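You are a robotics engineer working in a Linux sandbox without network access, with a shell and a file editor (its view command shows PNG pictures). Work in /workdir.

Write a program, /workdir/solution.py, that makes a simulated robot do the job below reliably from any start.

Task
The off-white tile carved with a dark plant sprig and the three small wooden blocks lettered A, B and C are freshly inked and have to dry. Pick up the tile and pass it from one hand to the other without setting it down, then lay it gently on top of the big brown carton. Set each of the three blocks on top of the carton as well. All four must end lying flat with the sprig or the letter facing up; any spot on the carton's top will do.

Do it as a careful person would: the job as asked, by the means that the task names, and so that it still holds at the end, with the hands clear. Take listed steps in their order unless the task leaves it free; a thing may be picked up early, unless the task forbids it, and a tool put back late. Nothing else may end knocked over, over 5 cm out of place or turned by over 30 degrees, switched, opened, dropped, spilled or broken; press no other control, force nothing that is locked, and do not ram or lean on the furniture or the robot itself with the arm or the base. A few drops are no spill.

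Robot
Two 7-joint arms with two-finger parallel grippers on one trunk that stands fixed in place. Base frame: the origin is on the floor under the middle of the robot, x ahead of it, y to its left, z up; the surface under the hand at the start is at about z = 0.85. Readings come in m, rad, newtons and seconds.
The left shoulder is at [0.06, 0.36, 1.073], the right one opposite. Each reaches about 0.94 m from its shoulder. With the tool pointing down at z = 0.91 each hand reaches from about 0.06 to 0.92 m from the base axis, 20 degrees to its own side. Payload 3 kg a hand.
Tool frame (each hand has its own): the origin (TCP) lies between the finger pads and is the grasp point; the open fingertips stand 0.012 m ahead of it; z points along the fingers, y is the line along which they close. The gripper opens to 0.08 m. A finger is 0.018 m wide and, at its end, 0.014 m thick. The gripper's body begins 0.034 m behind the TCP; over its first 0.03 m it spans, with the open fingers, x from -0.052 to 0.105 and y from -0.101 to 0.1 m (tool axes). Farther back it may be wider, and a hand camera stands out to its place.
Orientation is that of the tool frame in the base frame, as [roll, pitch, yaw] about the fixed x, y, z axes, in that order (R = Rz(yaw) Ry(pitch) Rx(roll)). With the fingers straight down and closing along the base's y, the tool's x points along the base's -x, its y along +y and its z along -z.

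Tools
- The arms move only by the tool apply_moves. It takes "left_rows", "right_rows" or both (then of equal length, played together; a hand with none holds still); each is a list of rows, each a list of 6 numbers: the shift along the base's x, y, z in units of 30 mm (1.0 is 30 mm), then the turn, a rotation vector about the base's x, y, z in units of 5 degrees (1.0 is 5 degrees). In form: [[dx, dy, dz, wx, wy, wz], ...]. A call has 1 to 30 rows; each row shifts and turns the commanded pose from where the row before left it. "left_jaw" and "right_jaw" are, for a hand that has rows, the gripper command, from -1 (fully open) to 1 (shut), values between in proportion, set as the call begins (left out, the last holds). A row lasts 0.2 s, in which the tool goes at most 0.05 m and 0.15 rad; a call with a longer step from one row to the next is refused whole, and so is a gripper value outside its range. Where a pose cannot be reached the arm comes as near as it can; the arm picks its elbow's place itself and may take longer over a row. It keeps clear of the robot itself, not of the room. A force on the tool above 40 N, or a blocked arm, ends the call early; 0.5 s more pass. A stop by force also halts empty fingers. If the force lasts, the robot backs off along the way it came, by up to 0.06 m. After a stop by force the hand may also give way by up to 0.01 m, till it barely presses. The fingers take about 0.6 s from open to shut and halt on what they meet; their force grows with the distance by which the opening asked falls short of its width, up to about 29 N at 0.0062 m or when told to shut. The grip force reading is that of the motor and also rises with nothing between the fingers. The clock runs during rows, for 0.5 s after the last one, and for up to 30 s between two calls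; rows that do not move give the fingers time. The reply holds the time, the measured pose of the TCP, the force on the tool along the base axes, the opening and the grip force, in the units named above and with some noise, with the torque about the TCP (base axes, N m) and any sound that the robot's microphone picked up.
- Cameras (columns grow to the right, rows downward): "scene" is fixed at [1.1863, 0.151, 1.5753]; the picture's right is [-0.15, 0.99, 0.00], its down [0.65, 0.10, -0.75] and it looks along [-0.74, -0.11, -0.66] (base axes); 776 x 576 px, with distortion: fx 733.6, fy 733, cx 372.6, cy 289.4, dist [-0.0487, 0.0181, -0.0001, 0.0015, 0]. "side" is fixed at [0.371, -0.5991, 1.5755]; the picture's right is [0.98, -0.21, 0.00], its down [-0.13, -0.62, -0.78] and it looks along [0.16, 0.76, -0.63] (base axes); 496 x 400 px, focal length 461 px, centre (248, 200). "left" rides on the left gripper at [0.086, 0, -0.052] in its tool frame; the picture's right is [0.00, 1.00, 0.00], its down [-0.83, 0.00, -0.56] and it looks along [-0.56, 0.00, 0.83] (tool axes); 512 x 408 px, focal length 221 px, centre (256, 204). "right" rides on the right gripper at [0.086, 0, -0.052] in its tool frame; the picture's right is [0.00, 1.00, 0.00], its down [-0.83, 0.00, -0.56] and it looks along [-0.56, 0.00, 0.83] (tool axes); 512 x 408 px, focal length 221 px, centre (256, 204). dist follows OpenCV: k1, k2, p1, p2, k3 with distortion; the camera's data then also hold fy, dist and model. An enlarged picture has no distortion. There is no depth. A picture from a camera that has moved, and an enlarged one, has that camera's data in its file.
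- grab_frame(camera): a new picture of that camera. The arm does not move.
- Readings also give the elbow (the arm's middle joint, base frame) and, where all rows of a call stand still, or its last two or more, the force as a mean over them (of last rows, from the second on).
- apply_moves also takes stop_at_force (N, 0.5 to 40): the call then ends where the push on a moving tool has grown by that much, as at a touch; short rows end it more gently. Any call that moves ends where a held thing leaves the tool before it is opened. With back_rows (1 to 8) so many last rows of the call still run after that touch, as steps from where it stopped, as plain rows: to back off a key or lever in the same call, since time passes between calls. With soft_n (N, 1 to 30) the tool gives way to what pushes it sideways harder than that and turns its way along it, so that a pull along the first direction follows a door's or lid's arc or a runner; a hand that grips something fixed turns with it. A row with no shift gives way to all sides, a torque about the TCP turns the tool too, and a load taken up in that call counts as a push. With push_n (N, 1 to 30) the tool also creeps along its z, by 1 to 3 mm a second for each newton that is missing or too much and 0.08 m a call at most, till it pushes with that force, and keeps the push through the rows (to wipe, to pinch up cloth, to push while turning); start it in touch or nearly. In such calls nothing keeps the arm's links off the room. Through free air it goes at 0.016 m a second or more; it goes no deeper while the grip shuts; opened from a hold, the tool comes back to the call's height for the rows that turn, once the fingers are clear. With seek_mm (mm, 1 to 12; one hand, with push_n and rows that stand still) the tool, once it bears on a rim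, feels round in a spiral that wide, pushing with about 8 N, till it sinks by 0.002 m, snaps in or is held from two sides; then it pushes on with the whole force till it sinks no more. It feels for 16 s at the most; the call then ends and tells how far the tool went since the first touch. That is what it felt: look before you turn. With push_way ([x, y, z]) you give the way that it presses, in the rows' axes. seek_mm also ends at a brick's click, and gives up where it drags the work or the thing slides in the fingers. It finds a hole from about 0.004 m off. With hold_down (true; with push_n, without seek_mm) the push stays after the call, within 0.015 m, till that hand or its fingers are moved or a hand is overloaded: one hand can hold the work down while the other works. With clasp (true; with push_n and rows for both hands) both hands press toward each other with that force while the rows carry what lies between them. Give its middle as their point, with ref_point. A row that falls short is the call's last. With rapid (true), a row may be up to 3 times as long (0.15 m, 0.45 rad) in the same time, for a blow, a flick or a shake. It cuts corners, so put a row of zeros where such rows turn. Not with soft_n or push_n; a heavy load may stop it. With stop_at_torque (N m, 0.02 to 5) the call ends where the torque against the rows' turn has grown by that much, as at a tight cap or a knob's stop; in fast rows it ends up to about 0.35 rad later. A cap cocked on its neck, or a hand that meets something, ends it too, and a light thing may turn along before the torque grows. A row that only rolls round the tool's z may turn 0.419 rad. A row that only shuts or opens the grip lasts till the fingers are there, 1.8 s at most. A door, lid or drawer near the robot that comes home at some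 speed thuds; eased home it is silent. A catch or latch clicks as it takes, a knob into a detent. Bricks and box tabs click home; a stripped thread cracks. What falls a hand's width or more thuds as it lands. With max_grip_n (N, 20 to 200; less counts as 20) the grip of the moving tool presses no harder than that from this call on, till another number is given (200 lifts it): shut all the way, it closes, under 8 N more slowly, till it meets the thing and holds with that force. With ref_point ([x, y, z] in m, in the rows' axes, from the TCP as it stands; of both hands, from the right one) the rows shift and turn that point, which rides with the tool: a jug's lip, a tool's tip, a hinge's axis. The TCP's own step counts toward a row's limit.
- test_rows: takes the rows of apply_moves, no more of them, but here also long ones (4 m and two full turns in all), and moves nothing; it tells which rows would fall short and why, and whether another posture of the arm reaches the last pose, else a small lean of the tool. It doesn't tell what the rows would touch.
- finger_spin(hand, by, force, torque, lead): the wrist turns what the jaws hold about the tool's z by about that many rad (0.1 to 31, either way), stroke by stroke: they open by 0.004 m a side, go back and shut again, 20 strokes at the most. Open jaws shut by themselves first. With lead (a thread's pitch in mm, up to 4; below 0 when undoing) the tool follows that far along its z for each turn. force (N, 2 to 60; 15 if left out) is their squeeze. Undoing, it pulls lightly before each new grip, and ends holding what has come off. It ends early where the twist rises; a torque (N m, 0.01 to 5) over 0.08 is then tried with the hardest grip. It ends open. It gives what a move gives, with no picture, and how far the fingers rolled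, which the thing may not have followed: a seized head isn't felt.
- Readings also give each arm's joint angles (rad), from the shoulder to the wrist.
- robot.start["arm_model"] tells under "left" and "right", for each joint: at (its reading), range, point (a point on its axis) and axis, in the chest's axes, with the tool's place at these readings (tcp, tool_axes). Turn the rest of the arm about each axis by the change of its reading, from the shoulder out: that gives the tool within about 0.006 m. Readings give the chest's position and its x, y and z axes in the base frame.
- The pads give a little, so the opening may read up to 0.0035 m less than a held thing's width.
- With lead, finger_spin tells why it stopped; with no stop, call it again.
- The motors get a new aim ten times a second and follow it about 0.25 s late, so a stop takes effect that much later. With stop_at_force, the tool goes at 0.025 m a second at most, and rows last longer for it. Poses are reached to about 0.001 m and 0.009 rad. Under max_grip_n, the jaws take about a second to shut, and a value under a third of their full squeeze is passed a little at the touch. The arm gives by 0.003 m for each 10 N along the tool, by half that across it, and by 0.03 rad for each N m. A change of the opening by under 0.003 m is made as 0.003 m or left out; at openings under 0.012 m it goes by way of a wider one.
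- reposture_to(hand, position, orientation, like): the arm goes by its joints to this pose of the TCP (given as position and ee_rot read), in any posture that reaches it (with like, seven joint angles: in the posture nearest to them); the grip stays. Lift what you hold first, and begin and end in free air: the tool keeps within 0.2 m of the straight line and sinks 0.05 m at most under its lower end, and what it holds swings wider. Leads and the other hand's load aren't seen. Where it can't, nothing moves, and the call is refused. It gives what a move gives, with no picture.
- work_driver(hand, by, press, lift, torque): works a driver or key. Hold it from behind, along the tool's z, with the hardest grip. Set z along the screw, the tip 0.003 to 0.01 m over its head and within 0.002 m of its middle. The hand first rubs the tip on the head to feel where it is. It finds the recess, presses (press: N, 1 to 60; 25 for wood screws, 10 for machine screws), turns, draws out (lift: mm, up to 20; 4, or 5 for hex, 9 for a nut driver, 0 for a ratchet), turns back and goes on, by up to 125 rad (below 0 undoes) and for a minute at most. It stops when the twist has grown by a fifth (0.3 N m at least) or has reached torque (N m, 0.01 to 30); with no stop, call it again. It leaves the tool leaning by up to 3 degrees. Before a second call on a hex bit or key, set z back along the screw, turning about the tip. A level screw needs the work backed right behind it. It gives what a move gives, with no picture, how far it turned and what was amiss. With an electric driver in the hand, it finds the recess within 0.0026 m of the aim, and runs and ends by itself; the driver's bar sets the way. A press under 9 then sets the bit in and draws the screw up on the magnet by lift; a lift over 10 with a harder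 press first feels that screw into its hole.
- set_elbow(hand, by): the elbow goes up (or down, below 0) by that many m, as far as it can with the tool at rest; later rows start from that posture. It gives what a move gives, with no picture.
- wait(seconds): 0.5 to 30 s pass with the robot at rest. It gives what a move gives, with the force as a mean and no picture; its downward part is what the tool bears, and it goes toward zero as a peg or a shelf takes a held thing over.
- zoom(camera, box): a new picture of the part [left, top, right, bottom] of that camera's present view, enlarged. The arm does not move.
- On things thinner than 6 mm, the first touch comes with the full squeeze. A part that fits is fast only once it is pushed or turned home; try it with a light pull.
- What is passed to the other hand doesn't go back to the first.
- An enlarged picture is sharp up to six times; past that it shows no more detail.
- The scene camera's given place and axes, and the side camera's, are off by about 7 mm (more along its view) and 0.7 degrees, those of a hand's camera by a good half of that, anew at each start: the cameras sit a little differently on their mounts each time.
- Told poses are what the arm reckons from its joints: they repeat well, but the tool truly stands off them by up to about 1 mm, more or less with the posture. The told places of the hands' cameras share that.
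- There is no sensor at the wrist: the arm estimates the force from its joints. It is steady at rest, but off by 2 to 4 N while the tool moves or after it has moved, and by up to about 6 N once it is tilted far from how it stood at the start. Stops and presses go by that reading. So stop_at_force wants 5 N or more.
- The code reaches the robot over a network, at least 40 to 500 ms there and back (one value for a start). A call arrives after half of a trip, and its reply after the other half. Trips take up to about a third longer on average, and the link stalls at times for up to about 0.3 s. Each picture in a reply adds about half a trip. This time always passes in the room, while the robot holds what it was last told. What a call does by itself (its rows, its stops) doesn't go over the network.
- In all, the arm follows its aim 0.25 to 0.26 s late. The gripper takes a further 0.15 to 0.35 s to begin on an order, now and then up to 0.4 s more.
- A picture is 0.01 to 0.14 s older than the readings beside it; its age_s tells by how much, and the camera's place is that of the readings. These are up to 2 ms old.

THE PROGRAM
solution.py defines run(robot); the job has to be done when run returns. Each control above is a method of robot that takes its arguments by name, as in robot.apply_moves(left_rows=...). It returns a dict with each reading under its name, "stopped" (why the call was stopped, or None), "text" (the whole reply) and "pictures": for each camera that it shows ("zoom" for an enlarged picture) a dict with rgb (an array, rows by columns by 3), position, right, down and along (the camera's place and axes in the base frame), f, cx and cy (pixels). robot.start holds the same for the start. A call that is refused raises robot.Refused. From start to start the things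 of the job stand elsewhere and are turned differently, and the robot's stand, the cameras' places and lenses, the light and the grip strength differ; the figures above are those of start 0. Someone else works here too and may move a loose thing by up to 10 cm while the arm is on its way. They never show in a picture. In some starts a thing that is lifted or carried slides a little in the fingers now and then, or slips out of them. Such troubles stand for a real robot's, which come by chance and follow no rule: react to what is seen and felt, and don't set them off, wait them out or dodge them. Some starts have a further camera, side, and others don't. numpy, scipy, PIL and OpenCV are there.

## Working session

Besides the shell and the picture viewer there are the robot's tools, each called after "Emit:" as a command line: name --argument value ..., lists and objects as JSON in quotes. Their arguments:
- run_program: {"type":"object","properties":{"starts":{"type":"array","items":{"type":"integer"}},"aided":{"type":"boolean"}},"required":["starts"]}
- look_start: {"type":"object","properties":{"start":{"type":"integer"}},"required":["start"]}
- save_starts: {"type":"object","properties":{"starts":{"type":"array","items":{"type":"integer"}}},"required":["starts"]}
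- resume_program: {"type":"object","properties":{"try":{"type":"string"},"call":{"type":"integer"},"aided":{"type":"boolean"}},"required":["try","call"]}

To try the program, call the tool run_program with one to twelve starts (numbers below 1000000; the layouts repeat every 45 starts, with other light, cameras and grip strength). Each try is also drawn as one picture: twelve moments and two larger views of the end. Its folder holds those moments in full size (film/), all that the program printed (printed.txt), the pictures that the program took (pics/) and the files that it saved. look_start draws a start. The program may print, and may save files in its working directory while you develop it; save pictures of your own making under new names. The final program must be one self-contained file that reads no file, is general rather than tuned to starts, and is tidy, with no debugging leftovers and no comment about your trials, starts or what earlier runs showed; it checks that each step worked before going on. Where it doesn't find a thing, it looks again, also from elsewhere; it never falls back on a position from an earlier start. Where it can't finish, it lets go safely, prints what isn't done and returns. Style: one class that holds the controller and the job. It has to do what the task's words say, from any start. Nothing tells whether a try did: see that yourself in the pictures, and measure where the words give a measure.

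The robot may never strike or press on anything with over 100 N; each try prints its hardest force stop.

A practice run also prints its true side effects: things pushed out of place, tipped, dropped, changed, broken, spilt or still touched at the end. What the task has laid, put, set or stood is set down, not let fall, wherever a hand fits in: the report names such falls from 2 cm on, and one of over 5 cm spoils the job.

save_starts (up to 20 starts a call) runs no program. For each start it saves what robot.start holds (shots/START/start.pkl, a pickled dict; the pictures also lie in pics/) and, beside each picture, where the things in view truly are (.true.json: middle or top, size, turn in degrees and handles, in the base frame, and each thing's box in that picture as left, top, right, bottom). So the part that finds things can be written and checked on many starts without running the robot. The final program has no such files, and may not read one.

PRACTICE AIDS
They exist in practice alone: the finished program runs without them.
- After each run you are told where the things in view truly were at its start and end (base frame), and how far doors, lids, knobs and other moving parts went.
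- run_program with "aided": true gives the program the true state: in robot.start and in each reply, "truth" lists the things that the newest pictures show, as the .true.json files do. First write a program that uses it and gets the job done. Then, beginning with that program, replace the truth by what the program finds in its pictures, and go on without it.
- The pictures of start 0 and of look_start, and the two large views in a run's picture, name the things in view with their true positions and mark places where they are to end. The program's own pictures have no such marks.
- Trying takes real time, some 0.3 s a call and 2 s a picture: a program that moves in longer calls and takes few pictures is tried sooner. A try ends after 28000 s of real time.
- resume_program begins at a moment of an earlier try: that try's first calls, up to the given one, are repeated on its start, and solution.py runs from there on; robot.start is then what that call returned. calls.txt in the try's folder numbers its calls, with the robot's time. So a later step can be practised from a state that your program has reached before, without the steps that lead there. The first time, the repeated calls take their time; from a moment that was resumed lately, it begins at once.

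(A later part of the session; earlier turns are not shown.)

```bash
cd /workdir && sed -n 381,760p dev/job.py
```

```text
    fit, box = -np.inf, None
    for yaw in np.arange(-90, 90, np.degrees(step / radius / 1.2)):
        axes = frame(yaw=yaw)[:3, :2]
        u, v = np.moveaxis(np.abs(cells @ axes) - size[:2] / 2, -1, 0)
        kernel = (1 - np.abs(u) / step).clip(0) * (v < 0) - (1 - np.abs(v) / step).clip(0) * (u < 0)
        aligned = np.real(edges * np.exp(-2j * np.radians(yaw))).astype(np.float32)
        score = cv2.filter2D(aligned, -1, kernel / np.abs(kernel).sum(), borderType=cv2.BORDER_CONSTANT)
        score *= np.all(np.abs(grid - middle) <= reach, -1)
        for point in bears:
            score *= np.all(np.abs((point - grid) @ axes) < size[:2] / 2, -1)
        peak = np.unravel_index(score.argmax(), score.shape)
        if score[peak] > fit:
            fit, box = score[peak], Box(frame(*grid[peak], yaw) @ frame(z=-size[2] / 2), size)
    astride = apply(rim(size, step, step), [[0.002, 0, 0], [-0.002, 0, 0]])

    def misfit(trial):
        shades = np.array([feature(sample(view, apply(trial.pose, astride))) for view in views])
        return -np.nan_to_num(np.sqrt(norm(shades[:, :, 0] - shades[:, :, 1], axis=-1))).mean()

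    return polish(misfit, box, step / 2)[0], fit


def find_sheets(views, table, tile):
    """The pale sheets of paper that lie on the table."""
    grid = lattice(place(top(table)), 0.45, 0.005)
    warm = np.array([warmth(sample(view, grid))[..., 0] for view in views])
    bare = (gap(grid, table, 2) < -0.01) & (gap(grid, tile, 2) > 0.012)
    pale = ((warm < 0.5 * np.nanmedian(warm[:, bare])).sum(0) >= 2) & bare
    pale = cv2.morphologyEx(pale.astype(np.uint8), cv2.MORPH_OPEN, np.ones((7, 7)))
    sheets = []
    for outline in cv2.findContours(pale, cv2.RETR_EXTERNAL, cv2.CHAIN_APPROX_SIMPLE)[0]:
        middle, size, yaw = cv2.minAreaRect(grid[outline[:, 0, 1], outline[:, 0, 0], :2].astype(np.float32))
        sheets.append(Box(frame(*middle, TABLE_TOP, yaw), np.array([*size, 0]) + 0.005))
    return sheets


# ---------------------------------------------------------------- controller and job

class Job:
    """Works step by step from what it knows; a step that goes wrong raises RuntimeError."""

    def __init__(self, robot):
        self.robot = robot
        self.readings = robot.start
        self.models, self.aims, self.mounts, self.resting = {}, {}, {}, {}
        for hand in OTHER:
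            model = {key: np.array(value, float) for key, value in robot.start["arm_model"][hand].items()}
            model["axis"] /= norm(model["axis"], axis=1, keepdims=True)
            for key in ("point", "tcp"):
                model[key] += robot.start["chest position"]
            self.models[hand], self.aims[hand], self.resting[hand] = model, self.tool(hand), self.joints(hand)
            self.mounts[hand] = np.zeros(3)
            view = self.view(hand, robot.start["pictures"][hand])
            self.mounts[hand] = find_mount(view, self.tool(hand), self.opening(hand))
        self.trunk = [Box(frame(-0.025, 0, 0.37), np.array([0.37, 0.98, 0.74])),
                      Box(frame(-0.17, 0, 1.2), np.array([0.08, 0.08, 1.0])),
                      *(Box(frame(0.06, y, 0.93), np.array([0.15, 0.15, 0.4])) for y in (-0.36, 0.36))]
        self.keep_out = Box(frame(0.8, 0, CARTON_TOP / 2), np.array([1.1, 1.4, CARTON_TOP]))
        self.things = {}
        self.sheets = []
        self.loads = {}     # hand: the held item's name and its pose in the tool frame
        self.missed = {}    # item: where it was expected when a last look didn't show it
        self.passed = False

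    # ------------------------------------------------------------ moving

    def tool(self, hand):
        pose = frame(*self.readings[f"{hand}_position"])
        pose[:3, :3] = Rotation.from_euler("xyz", self.readings[f"{hand}_ee_rot"]).as_matrix()
        return pose

    def joints(self, hand):
        return np.array(self.readings[f"{hand}_joint angles"], float)

    def opening(self, hand):
        return self.readings[f"{hand}_grip_width"]

    def command(self, hand, rows, opening=None, **options):
        """Play rows, keep track of the held item, and tell why the rows ended early, if they did."""
        if opening is not None:
            options[f"{hand}_jaw"] = float(np.clip(1 - opening / 0.04, -1, 1))
        for first in range(0, len(rows), 30):
            self.readings = self.robot.apply_moves(**{f"{hand}_rows": rows[first:first + 30]}, **options)
            stopped = self.readings["stopped"]
            if stopped:
                break
        if stopped or span(self.aims[hand], self.tool(hand), 0.12) > 0.002:
            self.aims[hand] = self.tool(hand)
        if hand in self.loads:
            name, hold = self.loads[hand]
            self.things[name] = Box(self.aims[hand] @ hold, SIZES[name])
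            if "left the tool" in (stopped or ""):
                self.readings = self.robot.wait(seconds=1.5)
            if self.opening(hand) < 0.005:
                del self.loads[hand]
                raise RuntimeError(f"{name} slipped out of the {hand} hand")
        return stopped

    def follow(self, hand, poses, pace, **options):
        """Go through poses in straight lines, at most pace metres a row, pausing at each."""
        rows = []
        for goal in poses:
            start, self.aims[hand] = self.aims[hand], goal
            count = int(np.ceil(span(start, goal) / pace - 0.01))
            if count:
                step = np.r_[(place(goal) - place(start)) / 0.03, np.degrees(turn_between(start, goal)) / 5]
                rows += [(step / count).tolist()] * count + [[0] * 6]
        return self.command(hand, rows or [[0] * 6], **options)

    def move(self, hand, poses, pace=None, **options):
        """Go through poses and make sure that the hand arrives."""
        pace = pace or (0.025 if hand in self.loads else 0.04)
        stopped = self.follow(hand, poses, pace, **options)
        if not stopped and 0.002 < span(self.aims[hand], poses[-1]) < 0.03:
            stopped = self.follow(hand, poses[-1:], pace, **options)
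        if stopped or span(self.tool(hand), poses[-1]) > 0.01:
            raise RuntimeError(f"the {hand} hand didn't arrive: {stopped or 'out of reach'}")

    def feel(self, hand, goal):
        """Go to a pose between things, ready to stop at any touch."""
        self.move(hand, [goal], 0.005, stop_at_force=10)

    def touch_down(self, hand, goal, early):
        """Lower the hand until it bears on something at the goal, or at most early metres above it."""
        self.move(hand, [frame(z=early + 0.004) @ goal], 0.01)
        for _ in range(2):
            stopped = self.follow(hand, [frame(z=-0.008) @ goal], 0.002, stop_at_force=6)
            if stopped and place(self.tool(hand))[2] < place(goal)[2] + early:
                return
        raise RuntimeError(f"the {hand} hand didn't touch down where expected")

    def grip(self, hand, name, width):
        self.command(hand, [[0] * 6], opening=0)
        if abs(self.opening(hand) - width) > 0.005:
            self.command(hand, [[0] * 6], opening=max(width, self.opening(hand)) + 0.02)
            raise RuntimeError(f"the {hand} hand didn't get hold of {name}")
        self.loads[hand] = name, inv(self.aims[hand]) @ self.things[name].pose

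    def release(self, hand, opening):
        del self.loads[hand]
        self.command(hand, [[0] * 6], opening=opening)

    def back_off(self, hand):
        """Leave whatever the hand may be touching."""
        way = (0, 0, 0.05) if hand in self.loads else -0.05 * self.tool(hand)[:3, 2]
        self.follow(hand, [frame(*way) @ self.aims[hand]], 0.015)

    def rest(self, hand):
        home = with_lens_at(*LOOKOUTS[hand][-1])
        if span(self.aims[hand], home) > 0.005:
            self.travel(hand, home[None])
        self.resting[hand] = self.joints(hand)

    def travel(self, hand, goals, extra=0.0):
        """Take an empty hand, opened, to the best of some poses in free air."""
        plan = self.plan(hand, goals[:, None], 0.08, extra)
        self.move(hand, plan.route, opening=0.08)

    # ------------------------------------------------------------ planning

    def rate(self, hand, paths, opening, legs, touch=None, room=0.001, joints=None, load=None, ahead=False):
        """The cost of following each path, infinite if it can't be done, and the last joint angles.

        The first legs lead through free air. In the rest the hand keeps only room from things, and
        doesn't mind the thing named touch. Planning ahead, the other arm is taken to rest.
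        """
        model, other = self.models[hand], OTHER[hand]
        load, hold = load or self.loads.get(hand, (None, None))
        cargo = apply(hold @ frame(z=-SIZES[load][2]), place(rim(SIZES[load], 0.05))) if load else np.zeros((0, 3))
        names, boxes = zip(*[pair for pair in self.things.items() if pair[0] != load],
                           *(("fixed", box) for box in (*self.trunk, self.keep_out)))
        posture = self.resting[other] if ahead else self.joints(other)
        rival, rival_radii = arm_balls(self.models[other], posture[None], self.opening(other))

        def clearances(angles, tools, width):
            centres, radii = arm_balls(model, angles, width)
            centres = np.concatenate([centres, apply(tools, cargo)], 1)
            gaps = [gap(centres, box) for box in boxes]
            gaps.append((cdist(centres.reshape(-1, 3), rival[0]) - rival_radii).min(1).reshape(len(tools), -1) - (0.03 if ahead else 0.015))
            return np.stack(gaps, -1) - np.pad(radii, (0, len(cargo)))[:, None]

        joints = np.tile(self.joints(hand) if joints is None else joints, (len(paths), 1))
        opening = np.broadcast_to(opening, len(paths))
        paths = np.concatenate([chain(model, joints)[0][:, None], paths], 1)
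        at_start = clearances(joints[:1], paths[:1, 0], opening[:1])[0]
        minded = np.ones(at_start.shape, bool)
        limit = np.minimum(0.012, at_start - 0.003)
        cost = np.zeros(len(paths))
        for leg in range(paths.shape[1] - 1):
            alive = np.flatnonzero(np.isfinite(cost))
            if not len(alive):
                break
            if leg == legs:
                limit = room
                minded[len(minded) - len(cargo):] = False
                minded[:, np.flatnonzero(np.array(names) == touch)] = False
            start, goal, angles = paths[alive, leg], paths[alive, leg + 1], joints[alive]
            least, slack, fine = np.inf, np.inf, True
            for tools in between(start, goal, int(span(start, goal).max() / 0.04) + 1):
                before = angles
                angles, error = solve(model, angles, tools)
                fine &= (error < 0.002) & (np.abs(angles - before).max(1) < 0.8)
                to_ends = np.abs(angles[..., None] - model["range"]).min((1, 2))
                slack = np.minimum(slack, np.minimum(to_ends, angles[:, 3] - 0.47))
                least = np.minimum(least, np.where(minded, clearances(angles, tools, opening[alive]), np.inf))
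            fine &= (slack > (0.08 if ahead else 0.04)) & (least > limit).all((1, 2))
            price = (0.15 * norm(angles - joints[alive], axis=1) + 0.8 * np.exp(-slack.clip(0) / 0.15)
                     + 0.2 * np.exp(-least.clip(0) / 0.008).sum((1, 2)))
            cost[alive] += np.where(fine, price, np.inf)
            joints[alive] = angles
        return cost, joints

    def routes(self, hand, joints, there, detours):
        """Ways through free air to some poses, from the straight one to detours by the hand's rest."""
        model, home = self.models[hand], with_lens_at(*LOOKOUTS[hand][-1])
        up, over = aloft(model, chain(model, joints[None])[0]), aloft(model, there)
        yield from (sequence(there), sequence(up, there), sequence(up, over, there))
        shares = np.array([[0.2], [0.45], [0.7]])
        for aside in (0, *np.random.default_rng(0).normal(0, 0.3, (detours, 7))):
            vias = chain(model, joints + shares * (self.resting[hand] - joints) + aside)[0]
            yield sequence(up, *aloft(model, vias), home, over, there)

    def options(self, hand, steps, opening, extra=0.0, detours=0, **terms):
        """A plan for each sequence of steps, by the best route to its first pose."""
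        extra, opening = np.broadcast_to(extra, len(steps)), np.broadcast_to(opening, len(steps))
        plans = [Plan(np.inf, i, None, steps[i], None) for i in range(len(steps))]
        in_reach = norm(outstretch(self.models[hand], steps), axis=-1).max(1) < 0.82
        for route in self.routes(hand, terms.get("joints", self.joints(hand)), steps[:, 0], detours):
            best = np.array([plan.cost for plan in plans])
            worth = np.flatnonzero(in_reach & np.isfinite(extra) & (best > extra + 1.5))
            if not len(worth) or detours and np.isfinite(best).any():
                break
            paths = np.concatenate([route, steps[:, 1:]], 1)[worth]
            costs, ends = self.rate(hand, paths, opening[worth], route.shape[1], **terms)
            for i, cost, end in zip(worth, costs + extra[worth], ends):
                if cost < best[i]:
                    plans[i] = Plan(cost, i, route[i], steps[i], end)
        return plans

    def plan(self, hand, steps, opening, extra=0.0, **terms):
        """The best of the options, by a detour if need be."""
        for detours in (0, 4 + 60 // len(steps)):
            best = cheapest(self.options(hand, steps, opening, extra, detours, **terms))
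            if np.isfinite(best.cost):
                return best
        raise RuntimeError(f"no safe way for the {hand} hand")

    def clutter(self, support, but):
        """Everything that lies on the table or on the carton, but for the named things."""
        names = [name for name in ITEMS if self.lies_on(name, support)]
        if support == "table":
            names += [name for name in ("carton", "book") if name in self.things]
        boxes = [self.things[name] for name in names if name not in but]
        return boxes + self.sheets * (support == "table") + [self.keep_out]

    def lies_on(self, name, support, inset=0.0):
        if name not in self.things or any(name == load for load, _ in self.loads.values()):
            return False
        box, under = self.things[name], self.things[support]
        height = place(box.pose)[2] - place(top(under))[2]
        return 0 < height < 0.05 and gap(place(box.pose), under, 2) < -inset

    def margin(self, name):
        """How far the whole of an item lies inside the edges of the carton's top."""
        corners = apply(self.things[name].pose, place(rim(SIZES[name], 0.03)))
        return -gap(corners, self.things["carton"], 2).max()

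    # ------------------------------------------------------------ looking

    def view(self, hand, picture):
        pose = frame(*(picture["position"] + self.tool(hand)[:3, :3] @ self.mounts[hand]))
        pose[:3, :3] = np.transpose([picture[axis] for axis in ("right", "down", "along")])
        return View(picture["rgb"].astype(np.float32), pose, picture["f"], np.array([picture["cx"], picture["cy"]]))

    def snap(self, hand):
        """A view from a hand's camera, with the hand itself blanked out."""
        view = self.view(hand, self.robot.grab_frame(camera=hand)["pictures"][hand])
        half = self.opening(hand) / 2
        finger = [(x, half + y, z) for x in (-0.011, 0.011)
                  for y, z in ((-0.002, 0.013), (0.016, 0.013), (-0.002, -0.01), (0.005, -0.045), (0.03, -0.045))]
        parts = [np.multiply(finger, (1, side, 1)) for side in (1, -1)]
        parts.append([(x, y, -0.033) for x in (-0.05, 0.02) for y in (-0.1, 0.1)])
        for part in parts:
            outline = cv2.convexHull(np.rint(pixels(view, apply(self.tool(hand), part))).astype(np.int32))
            cv2.fillConvexPoly(view.rgb, outline, (np.nan,) * 3)
        return view

    def look_at(self, hand, point, distance, shun=()):
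        """A view of a point from as nearly above it as can be, away from the shunned lens places."""
        yaw, tilt, slant = choices(np.arange(-150, 181, 30), (0, 20), (0, 15, 30, 45))
        lens = place(frame(*point, yaw, -slant) @ frame(z=distance))
        sight = point + np.linspace(0.15, 1, 12)[:, None, None] * (lens - point)
        hidden = gap(sight, self.things["carton"]).min(0) < 0.015
        extra = np.where(hidden | (np.abs(tilt + slant - 25) > 26), np.inf, 0.012 * slant + 0.02 * np.maximum(20 - tilt - slant, 0) + 0.003 * np.abs(yaw))
        for earlier in shun:
            extra = extra + 3 * np.exp(-norm(lens - earlier, axis=1) / 0.08)
        self.travel(hand, with_lens_at(*lens.T, yaw, tilt), extra)
        return self.snap(hand)

    def notice(self, view, names):
        """Bring the named items up to date from a view, and tell which of them it shows."""
        seen = []
        for name in names:
            old = self.things[name]
            box, likeness = fit_print(view, name, old)
            if likeness < LIKENESS[name]:
                box, likeness = find_print(view, name, place(top(old)), 0.12)
            if likeness < LIKENESS[name]:
                continue
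            seen.append(name)
            if norm(place(view.pose) - place(box.pose)) < 0.36 or span(old.pose, box.pose, 0.06) > 0.008:
                self.things[name] = Box(frame(*place(box.pose), heading(box.pose)), box.size)
            for hand, (load, _) in self.loads.items():
                if load == name:
                    self.loads[hand] = name, inv(self.aims[hand]) @ self.things[name].pose
        return seen

    def locate(self, hand, name):
        """Take a close look at an item, from one place after another until it shows."""
        tried = []
        for distance in (0.24, 0.3, 0.3):
            view = self.look_at(hand, place(top(self.things[name])), distance, tried)
            if self.notice(view, [name]):
                return
            tried.append(place(view.pose))
        raise RuntimeError(f"{name} isn't where it should be")

    def check_carton(self, view):
        """Make sure that a view shows the carton where it was, and refine its place."""
        middle = place(top(self.things["carton"]))
        (box, fit), (_, rival) = (find_box([view], SIZES["carton"], middle, reach, 0.006, colour)
                                  for reach in (0.01, 0.12))
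        if fit < max(0.25, rival - 0.12):
            raise RuntimeError("the carton isn't where it was")
        self.things["carton"] = box
        return view

    def look_at_carton(self, hand):
        return self.check_carton(self.look_at(hand, place(top(self.things["carton"])), 0.36))

    def search(self, views, names):
        """Look for items all over the table and the carton, and tell which aren't to be seen."""
        missing = []
        for name in names:
            best = LIKENESS[name]
            self.things.pop(name, None)
            for view in views:
                for support in (self.things["table"], self.things["carton"]):
                    if best < LIKENESS[name] + 0.07:
                        middle = place(top(support)) + [0, 0, SIZES[name][2]]
                        box, likeness = find_print(view, name, middle, norm(support.size[:2]) / 2)
                        if likeness > best and gap(place(box.pose), support, 2) < 0.005:
                            best, self.things[name] = likeness, box
            if name not in self.things:
                missing.append(name)
        return missing

    def survey(self):
        """Find the furniture and the items afresh."""
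        views = {hand: [] for hand in OTHER}
        for hand, lookouts in LOOKOUTS.items():
            self.rest(OTHER[hand])
            for lookout in lookouts:
                self.travel(hand, with_lens_at(*lookout)[None])
                views[hand].append(self.snap(hand))
            self.rest(hand)
        every = views["left"] + views["right"]
        carton, fit = find_box(views["right"], SIZES["carton"], np.array([0.72, -0.15, CARTON_TOP]), 0.3, 0.006, colour)
        if fit < 0.25:
            raise RuntimeError("the carton isn't to be seen")
        self.things["carton"] = carton
        middle = np.array([0.65, 0, TABLE_TOP])
        book, fit = find_box(every, SIZES["book"], middle + [0, 0, SIZES["book"][2]], 0.35, 0.008, redness)
        if fit > 0.3:
            self.things["book"] = book
        bears = [place(self.things[name].pose) for name in ("carton", "book") if name in self.things]
        table = self.things["table"] = find_box(every, SIZES["table"], middle, 0.15, 0.01, warmth, bears)[0]
        self.keep_out = Box(table.pose @ frame(0, table.size[1] / 2 + 0.35, 0.5), np.array([0.66, 0.2, 2.0]))
        missing = self.search(every, ITEMS)
        for x, y in zip(*spots_on(table, 0.3, 0.15)):
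```

```bash
cd /workdir && sed -n 761,1200p dev/job.py; cat dev/tail.py; cat dev/mk.sh
```

```text
            point = place(top(table) @ frame(x, y))
            if missing and gap(point, self.things["carton"], 2) > 0.03:
                hand = "left" if point[1] > -0.05 else "right"
                missing = self.search([self.look_at(hand, point, 0.33)], missing)
                self.rest(hand)
        if missing:
            missing = self.search([self.look_at_carton("right")], missing)
        if "tile" not in missing:
            self.sheets = find_sheets(every, table, self.things["tile"])

    def approach(self, hand, name, route, steps, opening, watcher):
        """Go up to an item, look at it once more, and fit the steps to it; None if it has moved."""
        planned = self.things[name].pose
        self.move(hand, route, opening=opening)
        near = [other for other in ITEMS if other != name and self.lies_on(other, "table")]
        if name not in self.notice(self.snap(watcher), [name, *near]):
            before, self.missed[name] = self.missed.get(name), planned
            if before is None or span(before, planned, 0.06) > 0.012:
                raise RuntimeError(f"{name} doesn't show where it was")
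        if span(planned, self.things[name].pose, 0.06) > 0.01:
            print(f"{name} has moved")
            return None
        return self.things[name].pose @ inv(planned) @ steps

    # ------------------------------------------------------------ the tile

    def pinch_options(self, tiles):
        """For each pose of the tile on the table, the right hand's best plan to pinch it."""
        skews = np.array([-20, -10, 0, 10, 20])
        grips = pinches(tiles, skews)
        ready = grips @ frame(z=-0.045)
        steps = sequence(frame(z=0.15) @ ready, ready, grips, frame(z=0.15) @ grips)
        tips = gap(apply(grips, [[-0.009, 0, 0.012], [0.009, 0, 0.012]]), self.things["table"], 2).min(-1)
        extra = np.where(tips > 0.006, 0.015 * np.abs(np.tile(skews, 2)), np.inf)
        plans = self.options("right", steps.reshape(-1, 4, 4, 4), PINCH_OPENING, extra.ravel(),
                             touch="tile", room=0.004, ahead=True)
        return [cheapest(plans[i:i + 2 * len(skews)]) for i in range(0, len(plans), 2 * len(skews))]

    def slide_tracks(self):
        """Ways over the table (start, via, end) that leave the tile ready to be pinched, and costs."""
        table, tile = self.things["table"], self.things["tile"]
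        edges = table.pose @ rim(table.size, 0.025, 0.06)
        edges = edges[norm(place(edges) - place(tile.pose), axis=1) < 0.5]
        edges = edges[(place(edges) * edges[:, :3, 0])[:, :2].sum(1) > 0]
        ends = (edges[:, None] @ frame(0.024, 0, tile.size[2] / 2, np.array([90, 105]))).reshape(-1, 4, 4)
        ends = ends[footprint_gaps(ends, tile.size, self.clutter("table", ITEMS)).min(1) > 0.008]
        worth = np.array([plan.cost for plan in self.pinch_options(ends)])
        ends, worth = ends[np.isfinite(worth)], worth[np.isfinite(worth)]
        x, y = spots_on(table, 0.04, 0.04)
        vias = place(top(table) @ frame(x, y, tile.size[2] / 2))
        vias = np.vstack([place(tile.pose), vias[norm(vias - place(tile.pose), axis=1) < 0.22]])
        end, via, share = choices(np.arange(len(ends)), np.arange(len(vias)), (0, 0.5, 1))
        turn = (heading(ends)[end] - heading(tile.pose) + 90) % 180 - 90
        tracks = sequence(tile.pose, frame(*vias[via].T, heading(tile.pose) + share * turn),
                          frame(*place(ends)[end].T, heading(tile.pose) + turn))
        shifts = norm(np.diff(place(tracks), axis=1), axis=2)
        turns = np.abs(np.c_[share, 1 - share] * np.radians(turn)[:, None])
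        return tracks, worth[end] + 3 * np.hypot(shifts, 0.06 * turns).sum(1)

    def track_gaps(self, tracks, boxes):
        """For each track and box, by how much the sliding tile stays clear of the box."""
        size = SIZES["tile"]
        wanted = np.minimum(0.008, footprint_gaps(tracks[0, 0], size, boxes) - 0.002)
        return np.min([footprint_gaps(poses, size, boxes) for leg in (0, 1)
                       for poses in between(tracks[:, leg], tracks[:, leg + 1], 10)], 0) - wanted

    def slide_tile(self):
        """Press two fingertips on the tile's blank margins and slide it to the table's edge."""
        self.rest("right")
        blocks = {name: self.things.pop(name) for name in BLOCKS if self.lies_on(name, "table")}
        try:
            tracks, cost = self.slide_tracks()
        finally:
            self.things.update(blocks)
        if not len(tracks):
            raise RuntimeError("no place at the table's edge to pinch the tile")
        gaps = self.track_gaps(tracks, [*blocks.values(), *self.clutter("table", ITEMS)])
        blocked = gaps[:, :len(blocks)] < 0
        cost = cost + 0.5 * np.exp(-gaps.clip(0) / 0.01).sum(1) + 10 * blocked.sum(1)
        cost[gaps[:, len(blocks):].min(1) < 0] = np.inf
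        best = np.argsort(cost)[:20]
        if blocked[best[0]].any():
            lane = [Box(poses[0], SIZES["tile"]) for leg in (0, 1)
                    for poses in between(tracks[best[:1], leg], tracks[best[:1], leg + 1], 6)]
            return self.pick_block([name for name, hit in zip(blocks, blocked[best[0]]) if hit], lane)
        track, yaw, tilt = choices(best[~blocked[best].any(1)], (0, 180, 90, -90), (0, 20))
        press = tracks[track] @ (frame(z=0.019, yaw=yaw, pitch=tilt) @ DOWN)[:, None]
        steps = np.concatenate([frame(z=HOVER) @ press[:, :1], press, frame(z=HOVER) @ press[:, 2:]], 1)
        opening = np.where(yaw % 180, 0.08, 0.064)
        plan = self.plan("left", steps, opening, cost[track] + (yaw % 180 > 0) + tilt / 20, touch="tile")
        steps = self.approach("left", "tile", plan.route, plan.steps, opening[plan.choice], "left")
        if steps is None:
            return
        self.touch_down("left", steps[1], 0.005)
        rise = place(self.tool("left"))[2] - place(steps[1])[2] - 0.0035
        stopped = self.follow("left", frame(z=rise) @ [steps[1], *plan.steps[2:4]], 0.012)
        self.things["tile"] = Box(plan.steps[3] @ inv(steps[1]) @ self.things["tile"].pose, SIZES["tile"])
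        if stopped:
            raise RuntimeError(f"the tile didn't slide: {stopped}")
        self.move("left", plan.steps[4:])
        if not self.notice(self.snap("left"), ["tile"]):
            self.locate("left", "tile")

    def pick_tile(self):
        """Pinch the tile with the right hand if it overhangs enough, or else slide it there."""
        plan, = self.pinch_options(self.things["tile"].pose[None])
        if np.isinf(plan.cost):
            return self.slide_tile()
        self.rest("left")
        plan = self.plan("right", plan.steps[None], PINCH_OPENING, touch="tile", room=0.004)
        steps = self.approach("right", "tile", [*plan.route, plan.steps[1]], plan.steps, PINCH_OPENING, "left")
        if steps is None:
            return
        self.feel("right", steps[2])
        self.grip("right", "tile", SIZES["tile"][2])
        self.passed = False
        self.move("right", steps[3:])

    def taking_steps(self, tiles, givers):
        """The left hand's ways to take each tile at the end away from its giver, and their costs."""
        skews = np.array([-15, 0, 15])
        grips = pinches(tiles, skews)
        apart = norm(place(grips) - place(givers)[:, None], axis=-1) > 0.08
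        extra = np.where(apart, 0.03 * np.abs(np.tile(skews, 2)), np.inf)
        return sequence(grips @ frame(z=-0.06), grips).reshape(-1, 2, 4, 4), extra.ravel()

    def hand_over(self):
        """Bring the tile over the table, where the left hand takes it from the right."""
        givers = frame(*choices((0.32, 0.38, 0.44), (-0.04, 0.03, 0.1), (1.05, 1.12), (-15, 0, 15))) @ LEVEL
        tiles = givers @ self.loads["right"][1]
        beyond = np.maximum(gap(place(tiles), self.things["table"], 2) + 0.1, 0)
        givings = self.options("right", givers[:, None], SIZES["tile"][2], 10 * beyond)
        steps, extra = self.taking_steps(tiles, givers)
        extra += np.repeat([plan.cost for plan in givings], len(steps) // len(givers))
        taking = self.plan("left", steps, PINCH_OPENING, extra, touch="tile", ahead=True)
        self.move("right", givings[taking.choice * len(givers) // len(steps)].route)
        self.locate("left", "tile")
        steps, extra = self.taking_steps(self.things["tile"].pose[None], self.aims["right"][None])
        plan = self.plan("left", steps, PINCH_OPENING, extra, touch="tile")
        self.move("left", plan.route, opening=PINCH_OPENING)
        self.feel("left", plan.steps[1])
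        self.grip("left", "tile", SIZES["tile"][2])
        self.release("right", PINCH_OPENING)
        self.back_off("right")
        self.command("left", [[0] * 6])
        self.passed = True

    def plan_laying(self, hand, support):
        """Plan to lay the held tile over the edge of a top, with the lower finger just outside."""
        box, hold = self.things[support], self.loads[hand][1]
        edges = box.pose @ rim(box.size, 0.035, 0.07)
        edge, skew = choices(np.arange(len(edges)), (-25, -15, 0, 15, 25))
        tools = frame(z=SIZES["tile"][2] / 2, yaw=skew) @ LEVEL @ inv(frame(*place(hold)))
        inset = -apply(tools, [[-0.009, 0, 0.012], [0.009, 0, 0.012]])[..., 0].max(1) - 0.009
        tools = edges[edge] @ frame(inset) @ tools
        free = footprint_gaps(tools @ hold, SIZES["tile"], self.clutter(support, ["tile"])).min(1) > 0.02
        inside = -gap(place(tools @ hold), box, 2)
        extra = np.where(free & (inside > 0.012), 0.04 * np.abs(skew), np.inf)
        steps = sequence(frame(z=0.04) @ tools, tools, tools @ frame(z=-0.04))
        plans = self.options(hand, steps, PINCH_OPENING, extra, room=0.003)
        for plan in sorted(plans, key=lambda plan: plan.cost)[:12]:
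            if np.isfinite(plan.cost):
                if support == "table":
                    return plan
                steps, extra = self.pushing_steps(plan.steps[1] @ hold)
                cost, _ = self.rate(hand, steps, 0.0, 0, joints=plan.joints)
                if np.isfinite(cost + extra).any():
                    return plan
        raise RuntimeError(f"no place to lay the tile on the {support}")

    def lay_down(self, hand, plan):
        self.move(hand, plan.route)
        self.touch_down(hand, plan.steps[1], 0.008)
        self.release(hand, PINCH_OPENING)
        self.move(hand, plan.steps[2:], 0.01)

    def lay_tile(self):
        """Lay the tile on the carton with the left hand, while the right hand's camera watches."""
        self.look_at_carton("right")
        self.move("left", self.plan_laying("left", "carton").route)
        if not self.notice(self.check_carton(self.snap("right")), ["tile"]):
            self.locate("right", "tile")
        self.lay_down("left", self.plan_laying("left", "carton"))
        self.settle("tile", "carton")
        if not self.notice(self.snap("right"), ["tile"]):
            self.locate("right", "tile")

    def settle(self, name, support):
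        """Note that an item now lies flat on a top."""
        x, y, _ = place(self.things[name].pose)
        z = place(top(self.things[support]))[2] + SIZES[name][2] / 2
        self.things[name] = Box(frame(x, y, z, heading(self.things[name].pose)), SIZES[name])

    def pushing_steps(self, tile):
        """Ways to push the tile onto the carton with shut fingertips, and their costs."""
        yaw, pitch, way = choices((0, 90, 180, -90), (20, 30), np.arange(0.01, 0.08, 0.007))
        half = np.where(yaw % 180, SIZES["tile"][1], SIZES["tile"][0]) / 2
        along = tile @ frame(yaw=yaw)
        touching = along @ frame(-half - 0.009, 0, 0.0145, 0, pitch) @ LEVEL
        forward = frame(*(along[:, :3, 0] * way[:, None]).T)
        behind = frame(*(along[:, :3, 0] * -0.02).T)
        corners = apply(forward @ tile, place(rim(SIZES["tile"], 0.03)))
        margin = -gap(corners, self.things["carton"], 2).max(1)
        free = footprint_gaps(forward @ tile, SIZES["tile"], self.clutter("carton", ["tile"])).min(1) > 0.005
        extra = np.where(free & (margin > 0.002), 150 * np.maximum(0.014 - margin, 0) + way, np.inf)
        return sequence(behind @ touching, forward @ touching, behind @ touching), extra

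    def push_tile_in(self):
        steps, extra = self.pushing_steps(self.things["tile"].pose)
        self.command("left", [[0] * 6], opening=0)
        plan = self.plan("left", steps, 0.0, extra, touch="tile")
        self.move("left", plan.route, 0.02)
        self.feel("left", plan.steps[1])
        self.move("left", plan.steps[2:], 0.02)
        if not self.notice(self.snap("right"), ["tile"]):
            self.locate("right", "tile")

    # ------------------------------------------------------------ the blocks

    def plan_setting(self, hand, name, hold, opening, lane, **terms):
        """The best plan to set a block on the carton or, given a lane to keep free, on the table."""
        support = "carton" if lane is None else "table"
        box = self.things[support]
        x, y = spots_on(box, 0.03 if lane is None else 0.04, 0.045)
        spots = place(top(box) @ frame(x, y, SIZES[name][2] / 2))
        free = np.min([gap(spots, other, 2) for other in self.clutter(support, [name]) + (lane or [])], 0)
        reach = cdist(spots, [model["point"][1] for model in self.models.values()])
        reach = reach[:, list(self.models).index(hand)] if lane is None else reach.max(1)
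        price = (np.where(free > 0.037, 60 * np.maximum(0.06 - free, 0), np.inf) + 3 * reach
                 + 30 * np.maximum(0.065 + gap(spots, box, 2), 0))
        nearest = np.argsort(np.where(np.isfinite(price), reach, np.inf))[:4]
        spot, yaw = choices(np.union1d(np.argsort(price)[:8], nearest), np.arange(0, 360, 30))
        tools = frame(*spots[spot].T, yaw) @ inv(hold)
        steps = sequence(frame(z=0.045) @ tools, tools)
        return cheapest(self.options(hand, steps, opening, price[spot], touch=name, load=(name, hold), **terms))

    def grasp_options(self, hand, name):
        """For each lean of the hand, its best plan to grip a block by two sides."""
        leans = (0, 15, -15, 30)
        tilt, yaw = choices(leans, (0, 90, 180, -90))
        grips = self.things[name].pose @ frame(z=0.0055, yaw=yaw, pitch=tilt) @ DOWN
        opening = np.where(yaw % 180, SIZES[name][0], SIZES[name][1]) + 0.022
        far = norm(place(grips) - self.models[hand]["point"][1], axis=1)
        plans = self.options(hand, sequence(frame(z=HOVER) @ grips, grips, frame(z=HOVER) @ grips), opening,
                             0.03 * np.abs(tilt) + 4 * far, touch=name, ahead=True)
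        best = [cheapest(plans[4 * i:4 * i + 4]) for i in range(len(leans))]
        return [(plan, opening[plan.choice]) for plan in best if np.isfinite(plan.cost)]

    def pick_block(self, names, lane=None):
        """Move one of the blocks to the carton, to where both hands reach it, or out of a lane."""
        grasps = sorted(((hand, name, *option) for name in names for hand in OTHER
                         for option in self.grasp_options(hand, name)), key=lambda grasp: grasp[2].cost)
        for keep_free in ([None, []] if lane is None else [lane]):
            for hand, name, plan, opening in grasps:
                hold = inv(plan.steps[1]) @ self.things[name].pose
                if self.plan_setting(hand, name, hold, opening, keep_free, joints=plan.joints, ahead=True).cost < 9:
                    return self.move_block(hand, name, plan.steps, opening, keep_free)
        raise RuntimeError(f"no way to move {' or '.join(names)}")

    def move_block(self, hand, name, steps, opening, lane):
        self.rest(OTHER[hand])
        plan = self.plan(hand, steps[None], opening, touch=name)
        steps = self.approach(hand, name, plan.route, steps, opening, hand)
        if steps is None:
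            return
        self.move(hand, [frame(z=0.03) @ steps[1]], 0.02)
        self.feel(hand, steps[1])
        self.grip(hand, name, opening - 0.022)
        self.move(hand, steps[2:])
        self.set_block(hand, lane)

    def set_block(self, hand, lane):
        name, hold = self.loads[hand]
        opening = self.opening(hand) + 0.022
        plan = self.plan_setting(hand, name, hold, opening, lane)
        if np.isinf(plan.cost):
            raise RuntimeError(f"no place to set {name} down")
        self.move(hand, plan.route)
        self.touch_down(hand, plan.steps[1], 0.015)
        self.release(hand, opening)
        self.settle(name, "carton" if lane is None else "table")
        self.move(hand, plan.steps[:1], 0.02)
        if not self.notice(self.snap(hand), [name]):
            self.locate(hand, name)

    # ------------------------------------------------------------ the job

    def undone(self):
        return [name for name in ITEMS if not self.lies_on(name, "carton") or self.margin(name) < 0
                or name == "tile" and not self.passed]

    def inspect(self):
        """Look over the carton with both hands clear of it."""
        self.rest("left")
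        seen = self.notice(self.look_at_carton("right"), ITEMS)
        for name in ITEMS:
            if name not in seen:
                self.locate("right", name)

    def step(self):
        """Do what is next, and tell whether anything is left to do."""
        carrying = {name: hand for hand, (name, _) in self.loads.items()}
        blocks = [name for name in BLOCKS if self.lies_on(name, "table")]
        if carrying.get("tile") == "right":
            self.hand_over()
        elif "tile" in carrying:
            self.lay_tile()
        elif carrying:
            self.set_block(*carrying.values(), [] if self.lies_on("tile", "table") else None)
        elif self.lies_on("tile", "table"):
            self.pick_tile()
        elif self.lies_on("tile", "carton") and self.margin("tile") < 0:
            self.push_tile_in()
        elif blocks:
            self.pick_block(blocks)
        elif all(name in self.things for name in ITEMS):
            self.inspect()
            return bool(self.undone())
        else:
            raise RuntimeError("not every item is to be seen")
        return True

    def let_go(self, hand):
        """Put what a hand still holds back on the table, and bring the hand to rest."""
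        if hand in self.loads and self.loads[hand][0] == "tile":
            self.lay_down(hand, self.plan_laying(hand, "table"))
        elif hand in self.loads:
            self.set_block(hand, [])
        self.rest(hand)

    def work(self):
        troubles, handled, stale = 0, 0, True
        for _ in range(60):
            try:
                if handled < troubles:
                    handled = troubles
                    for hand in OTHER:
                        if place(self.tool(hand))[2] < CARTON_TOP + 0.04:
                            self.back_off(hand)
                if stale and not self.loads:
                    self.survey()
                    stale = False
                if not self.step():
                    break
            except (RuntimeError, self.robot.Refused) as trouble:
                print(f"Trouble: {trouble}")
                troubles, stale = troubles + 1, True
                if troubles == PATIENCE:
                    break
        for hand in OTHER:
            try:
                self.let_go(hand)
            except (RuntimeError, self.robot.Refused) as trouble:
                print(f"Trouble: {trouble}")
        undone = self.undone() if "carton" in self.things else ITEMS
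        print(f"Not on the carton as asked: {', '.join(undone)}" if undone else "All four lie on the carton.")


def run(robot):
    Job(robot).work()


# ---- DEBUG TAIL
_print = print
def _log(*a):
    with open('debug.txt', 'a') as f:
        _print(*a, file=f)
def _wrap(name):
    inner = getattr(Job, name)
    def outer(self, *a, **k):
        _log(f"[{self.readings['time']:.0f}] {name} {[x for x in a if isinstance(x, (str, float))]}")
        return inner(self, *a, **k)
    setattr(Job, name, outer)
for _n in "survey slide_tile pick_tile hand_over lay_tile push_tile_in move_block set_block inspect locate".split():
    _wrap(_n)
def _fmt(p):
    return f"({p[0,3]:.4f},{p[1,3]:.4f},{p[2,3]:.4f},{heading(p):.1f})"
_cmd = Job.command
def _command(self, hand, rows, opening=None, **o):
    try:
        return _cmd(self, hand, rows, opening, **o)
    finally:
        r = self.readings
        if r["stopped"] or o or (opening is not None and len(rows) == 1):
            _log(f"    {hand} {o} open={opening} -> w={self.opening(hand):.4f} at {np.round(r[hand+'_position'],4)} F={np.round(r[hand+'_ft_force'],1)} stop={(r['stopped'] or '')[:70]}")
Job.command = _command
_notice = Job.notice
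def _n2(self, view, names):
    old = {n: self.things[n].pose for n in names}
    seen = _notice(self, view, names)
    _log("    notice " + "; ".join(f"{n} " + (f"{_fmt(self.things[n].pose)} d={1000*span(old[n], self.things[n].pose, 0.06):.0f} L={fit_print(view, n, self.things[n])[1]:.2f}" if n in seen else "unseen") for n in names))
    return seen
Job.notice = _n2
_survey = Job.survey
def _s2(self):
    _survey(self)
    _log("    " + "; ".join(f"{n} {_fmt(b.pose)}" for n, b in self.things.items()))
Job.survey = _s2
_cc = Job.check_carton
def _c2(self, view):
    v = _cc(self, view)
    _log("    carton " + _fmt(self.things["carton"].pose))
    return v
Job.check_carton = _c2
def print(*a):
    _print(*[str(x)[:70] for x in a]); _log("!!", *a)

import pickle as _pickle
_snap = Job.snap
_truth = {}
class _Spy:
    def __init__(self, robot): self._r = robot; self.start = robot.start; self.Refused = robot.Refused; self.n = 0
    def __getattr__(self, k):
        f = getattr(self._r, k)
        def g(**a):
            r = f(**a); self.n += 1
            if k == "grab_frame":
                for t in r.get("truth") or []:
                    if t["name"] in ("lino block", "type block") and (t.get("tilt") or 0) > 3:
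                        _log("    TRUE tilted", t["name"], t["centre"], t["yaw"], t.get("tilt"))
            if k == "apply_moves" and "left the" in (r["stopped"] or ""):
                h = "left" if "left_rows" in a else "right"
                _log("    SLIP", self.n, h, np.round(r[h + "_position"], 3), np.round(r[h + "_ee_rot"], 2), r["stopped"][:20], "of", len(a[h + "_rows"]), np.round(a[h + "_rows"][min(int(r["stopped"].split()[3]), len(a[h + "_rows"])) - 1], 2))
            return r
        return g
_step = Job.step
def _step2(self):
    _pickle.dump({k: v for k, v in self.__dict__.items() if k not in ("robot", "readings")} | {"things": {k: tuple(v) for k, v in self.things.items()}, "trunk": [tuple(b) for b in self.trunk], "keep_out": tuple(self.keep_out), "sheets": [tuple(b) for b in self.sheets]}, open(f"state_{self.robot.n}.pkl", "wb"))
    _log(f"  (call {self.robot.n})")
    return _step(self)
Job.step = _step2
def run(robot):
    Job(_Spy(robot)).work()
cat /workdir/dev/job.py /workdir/dev/tail.py > /workdir/solution.py
```

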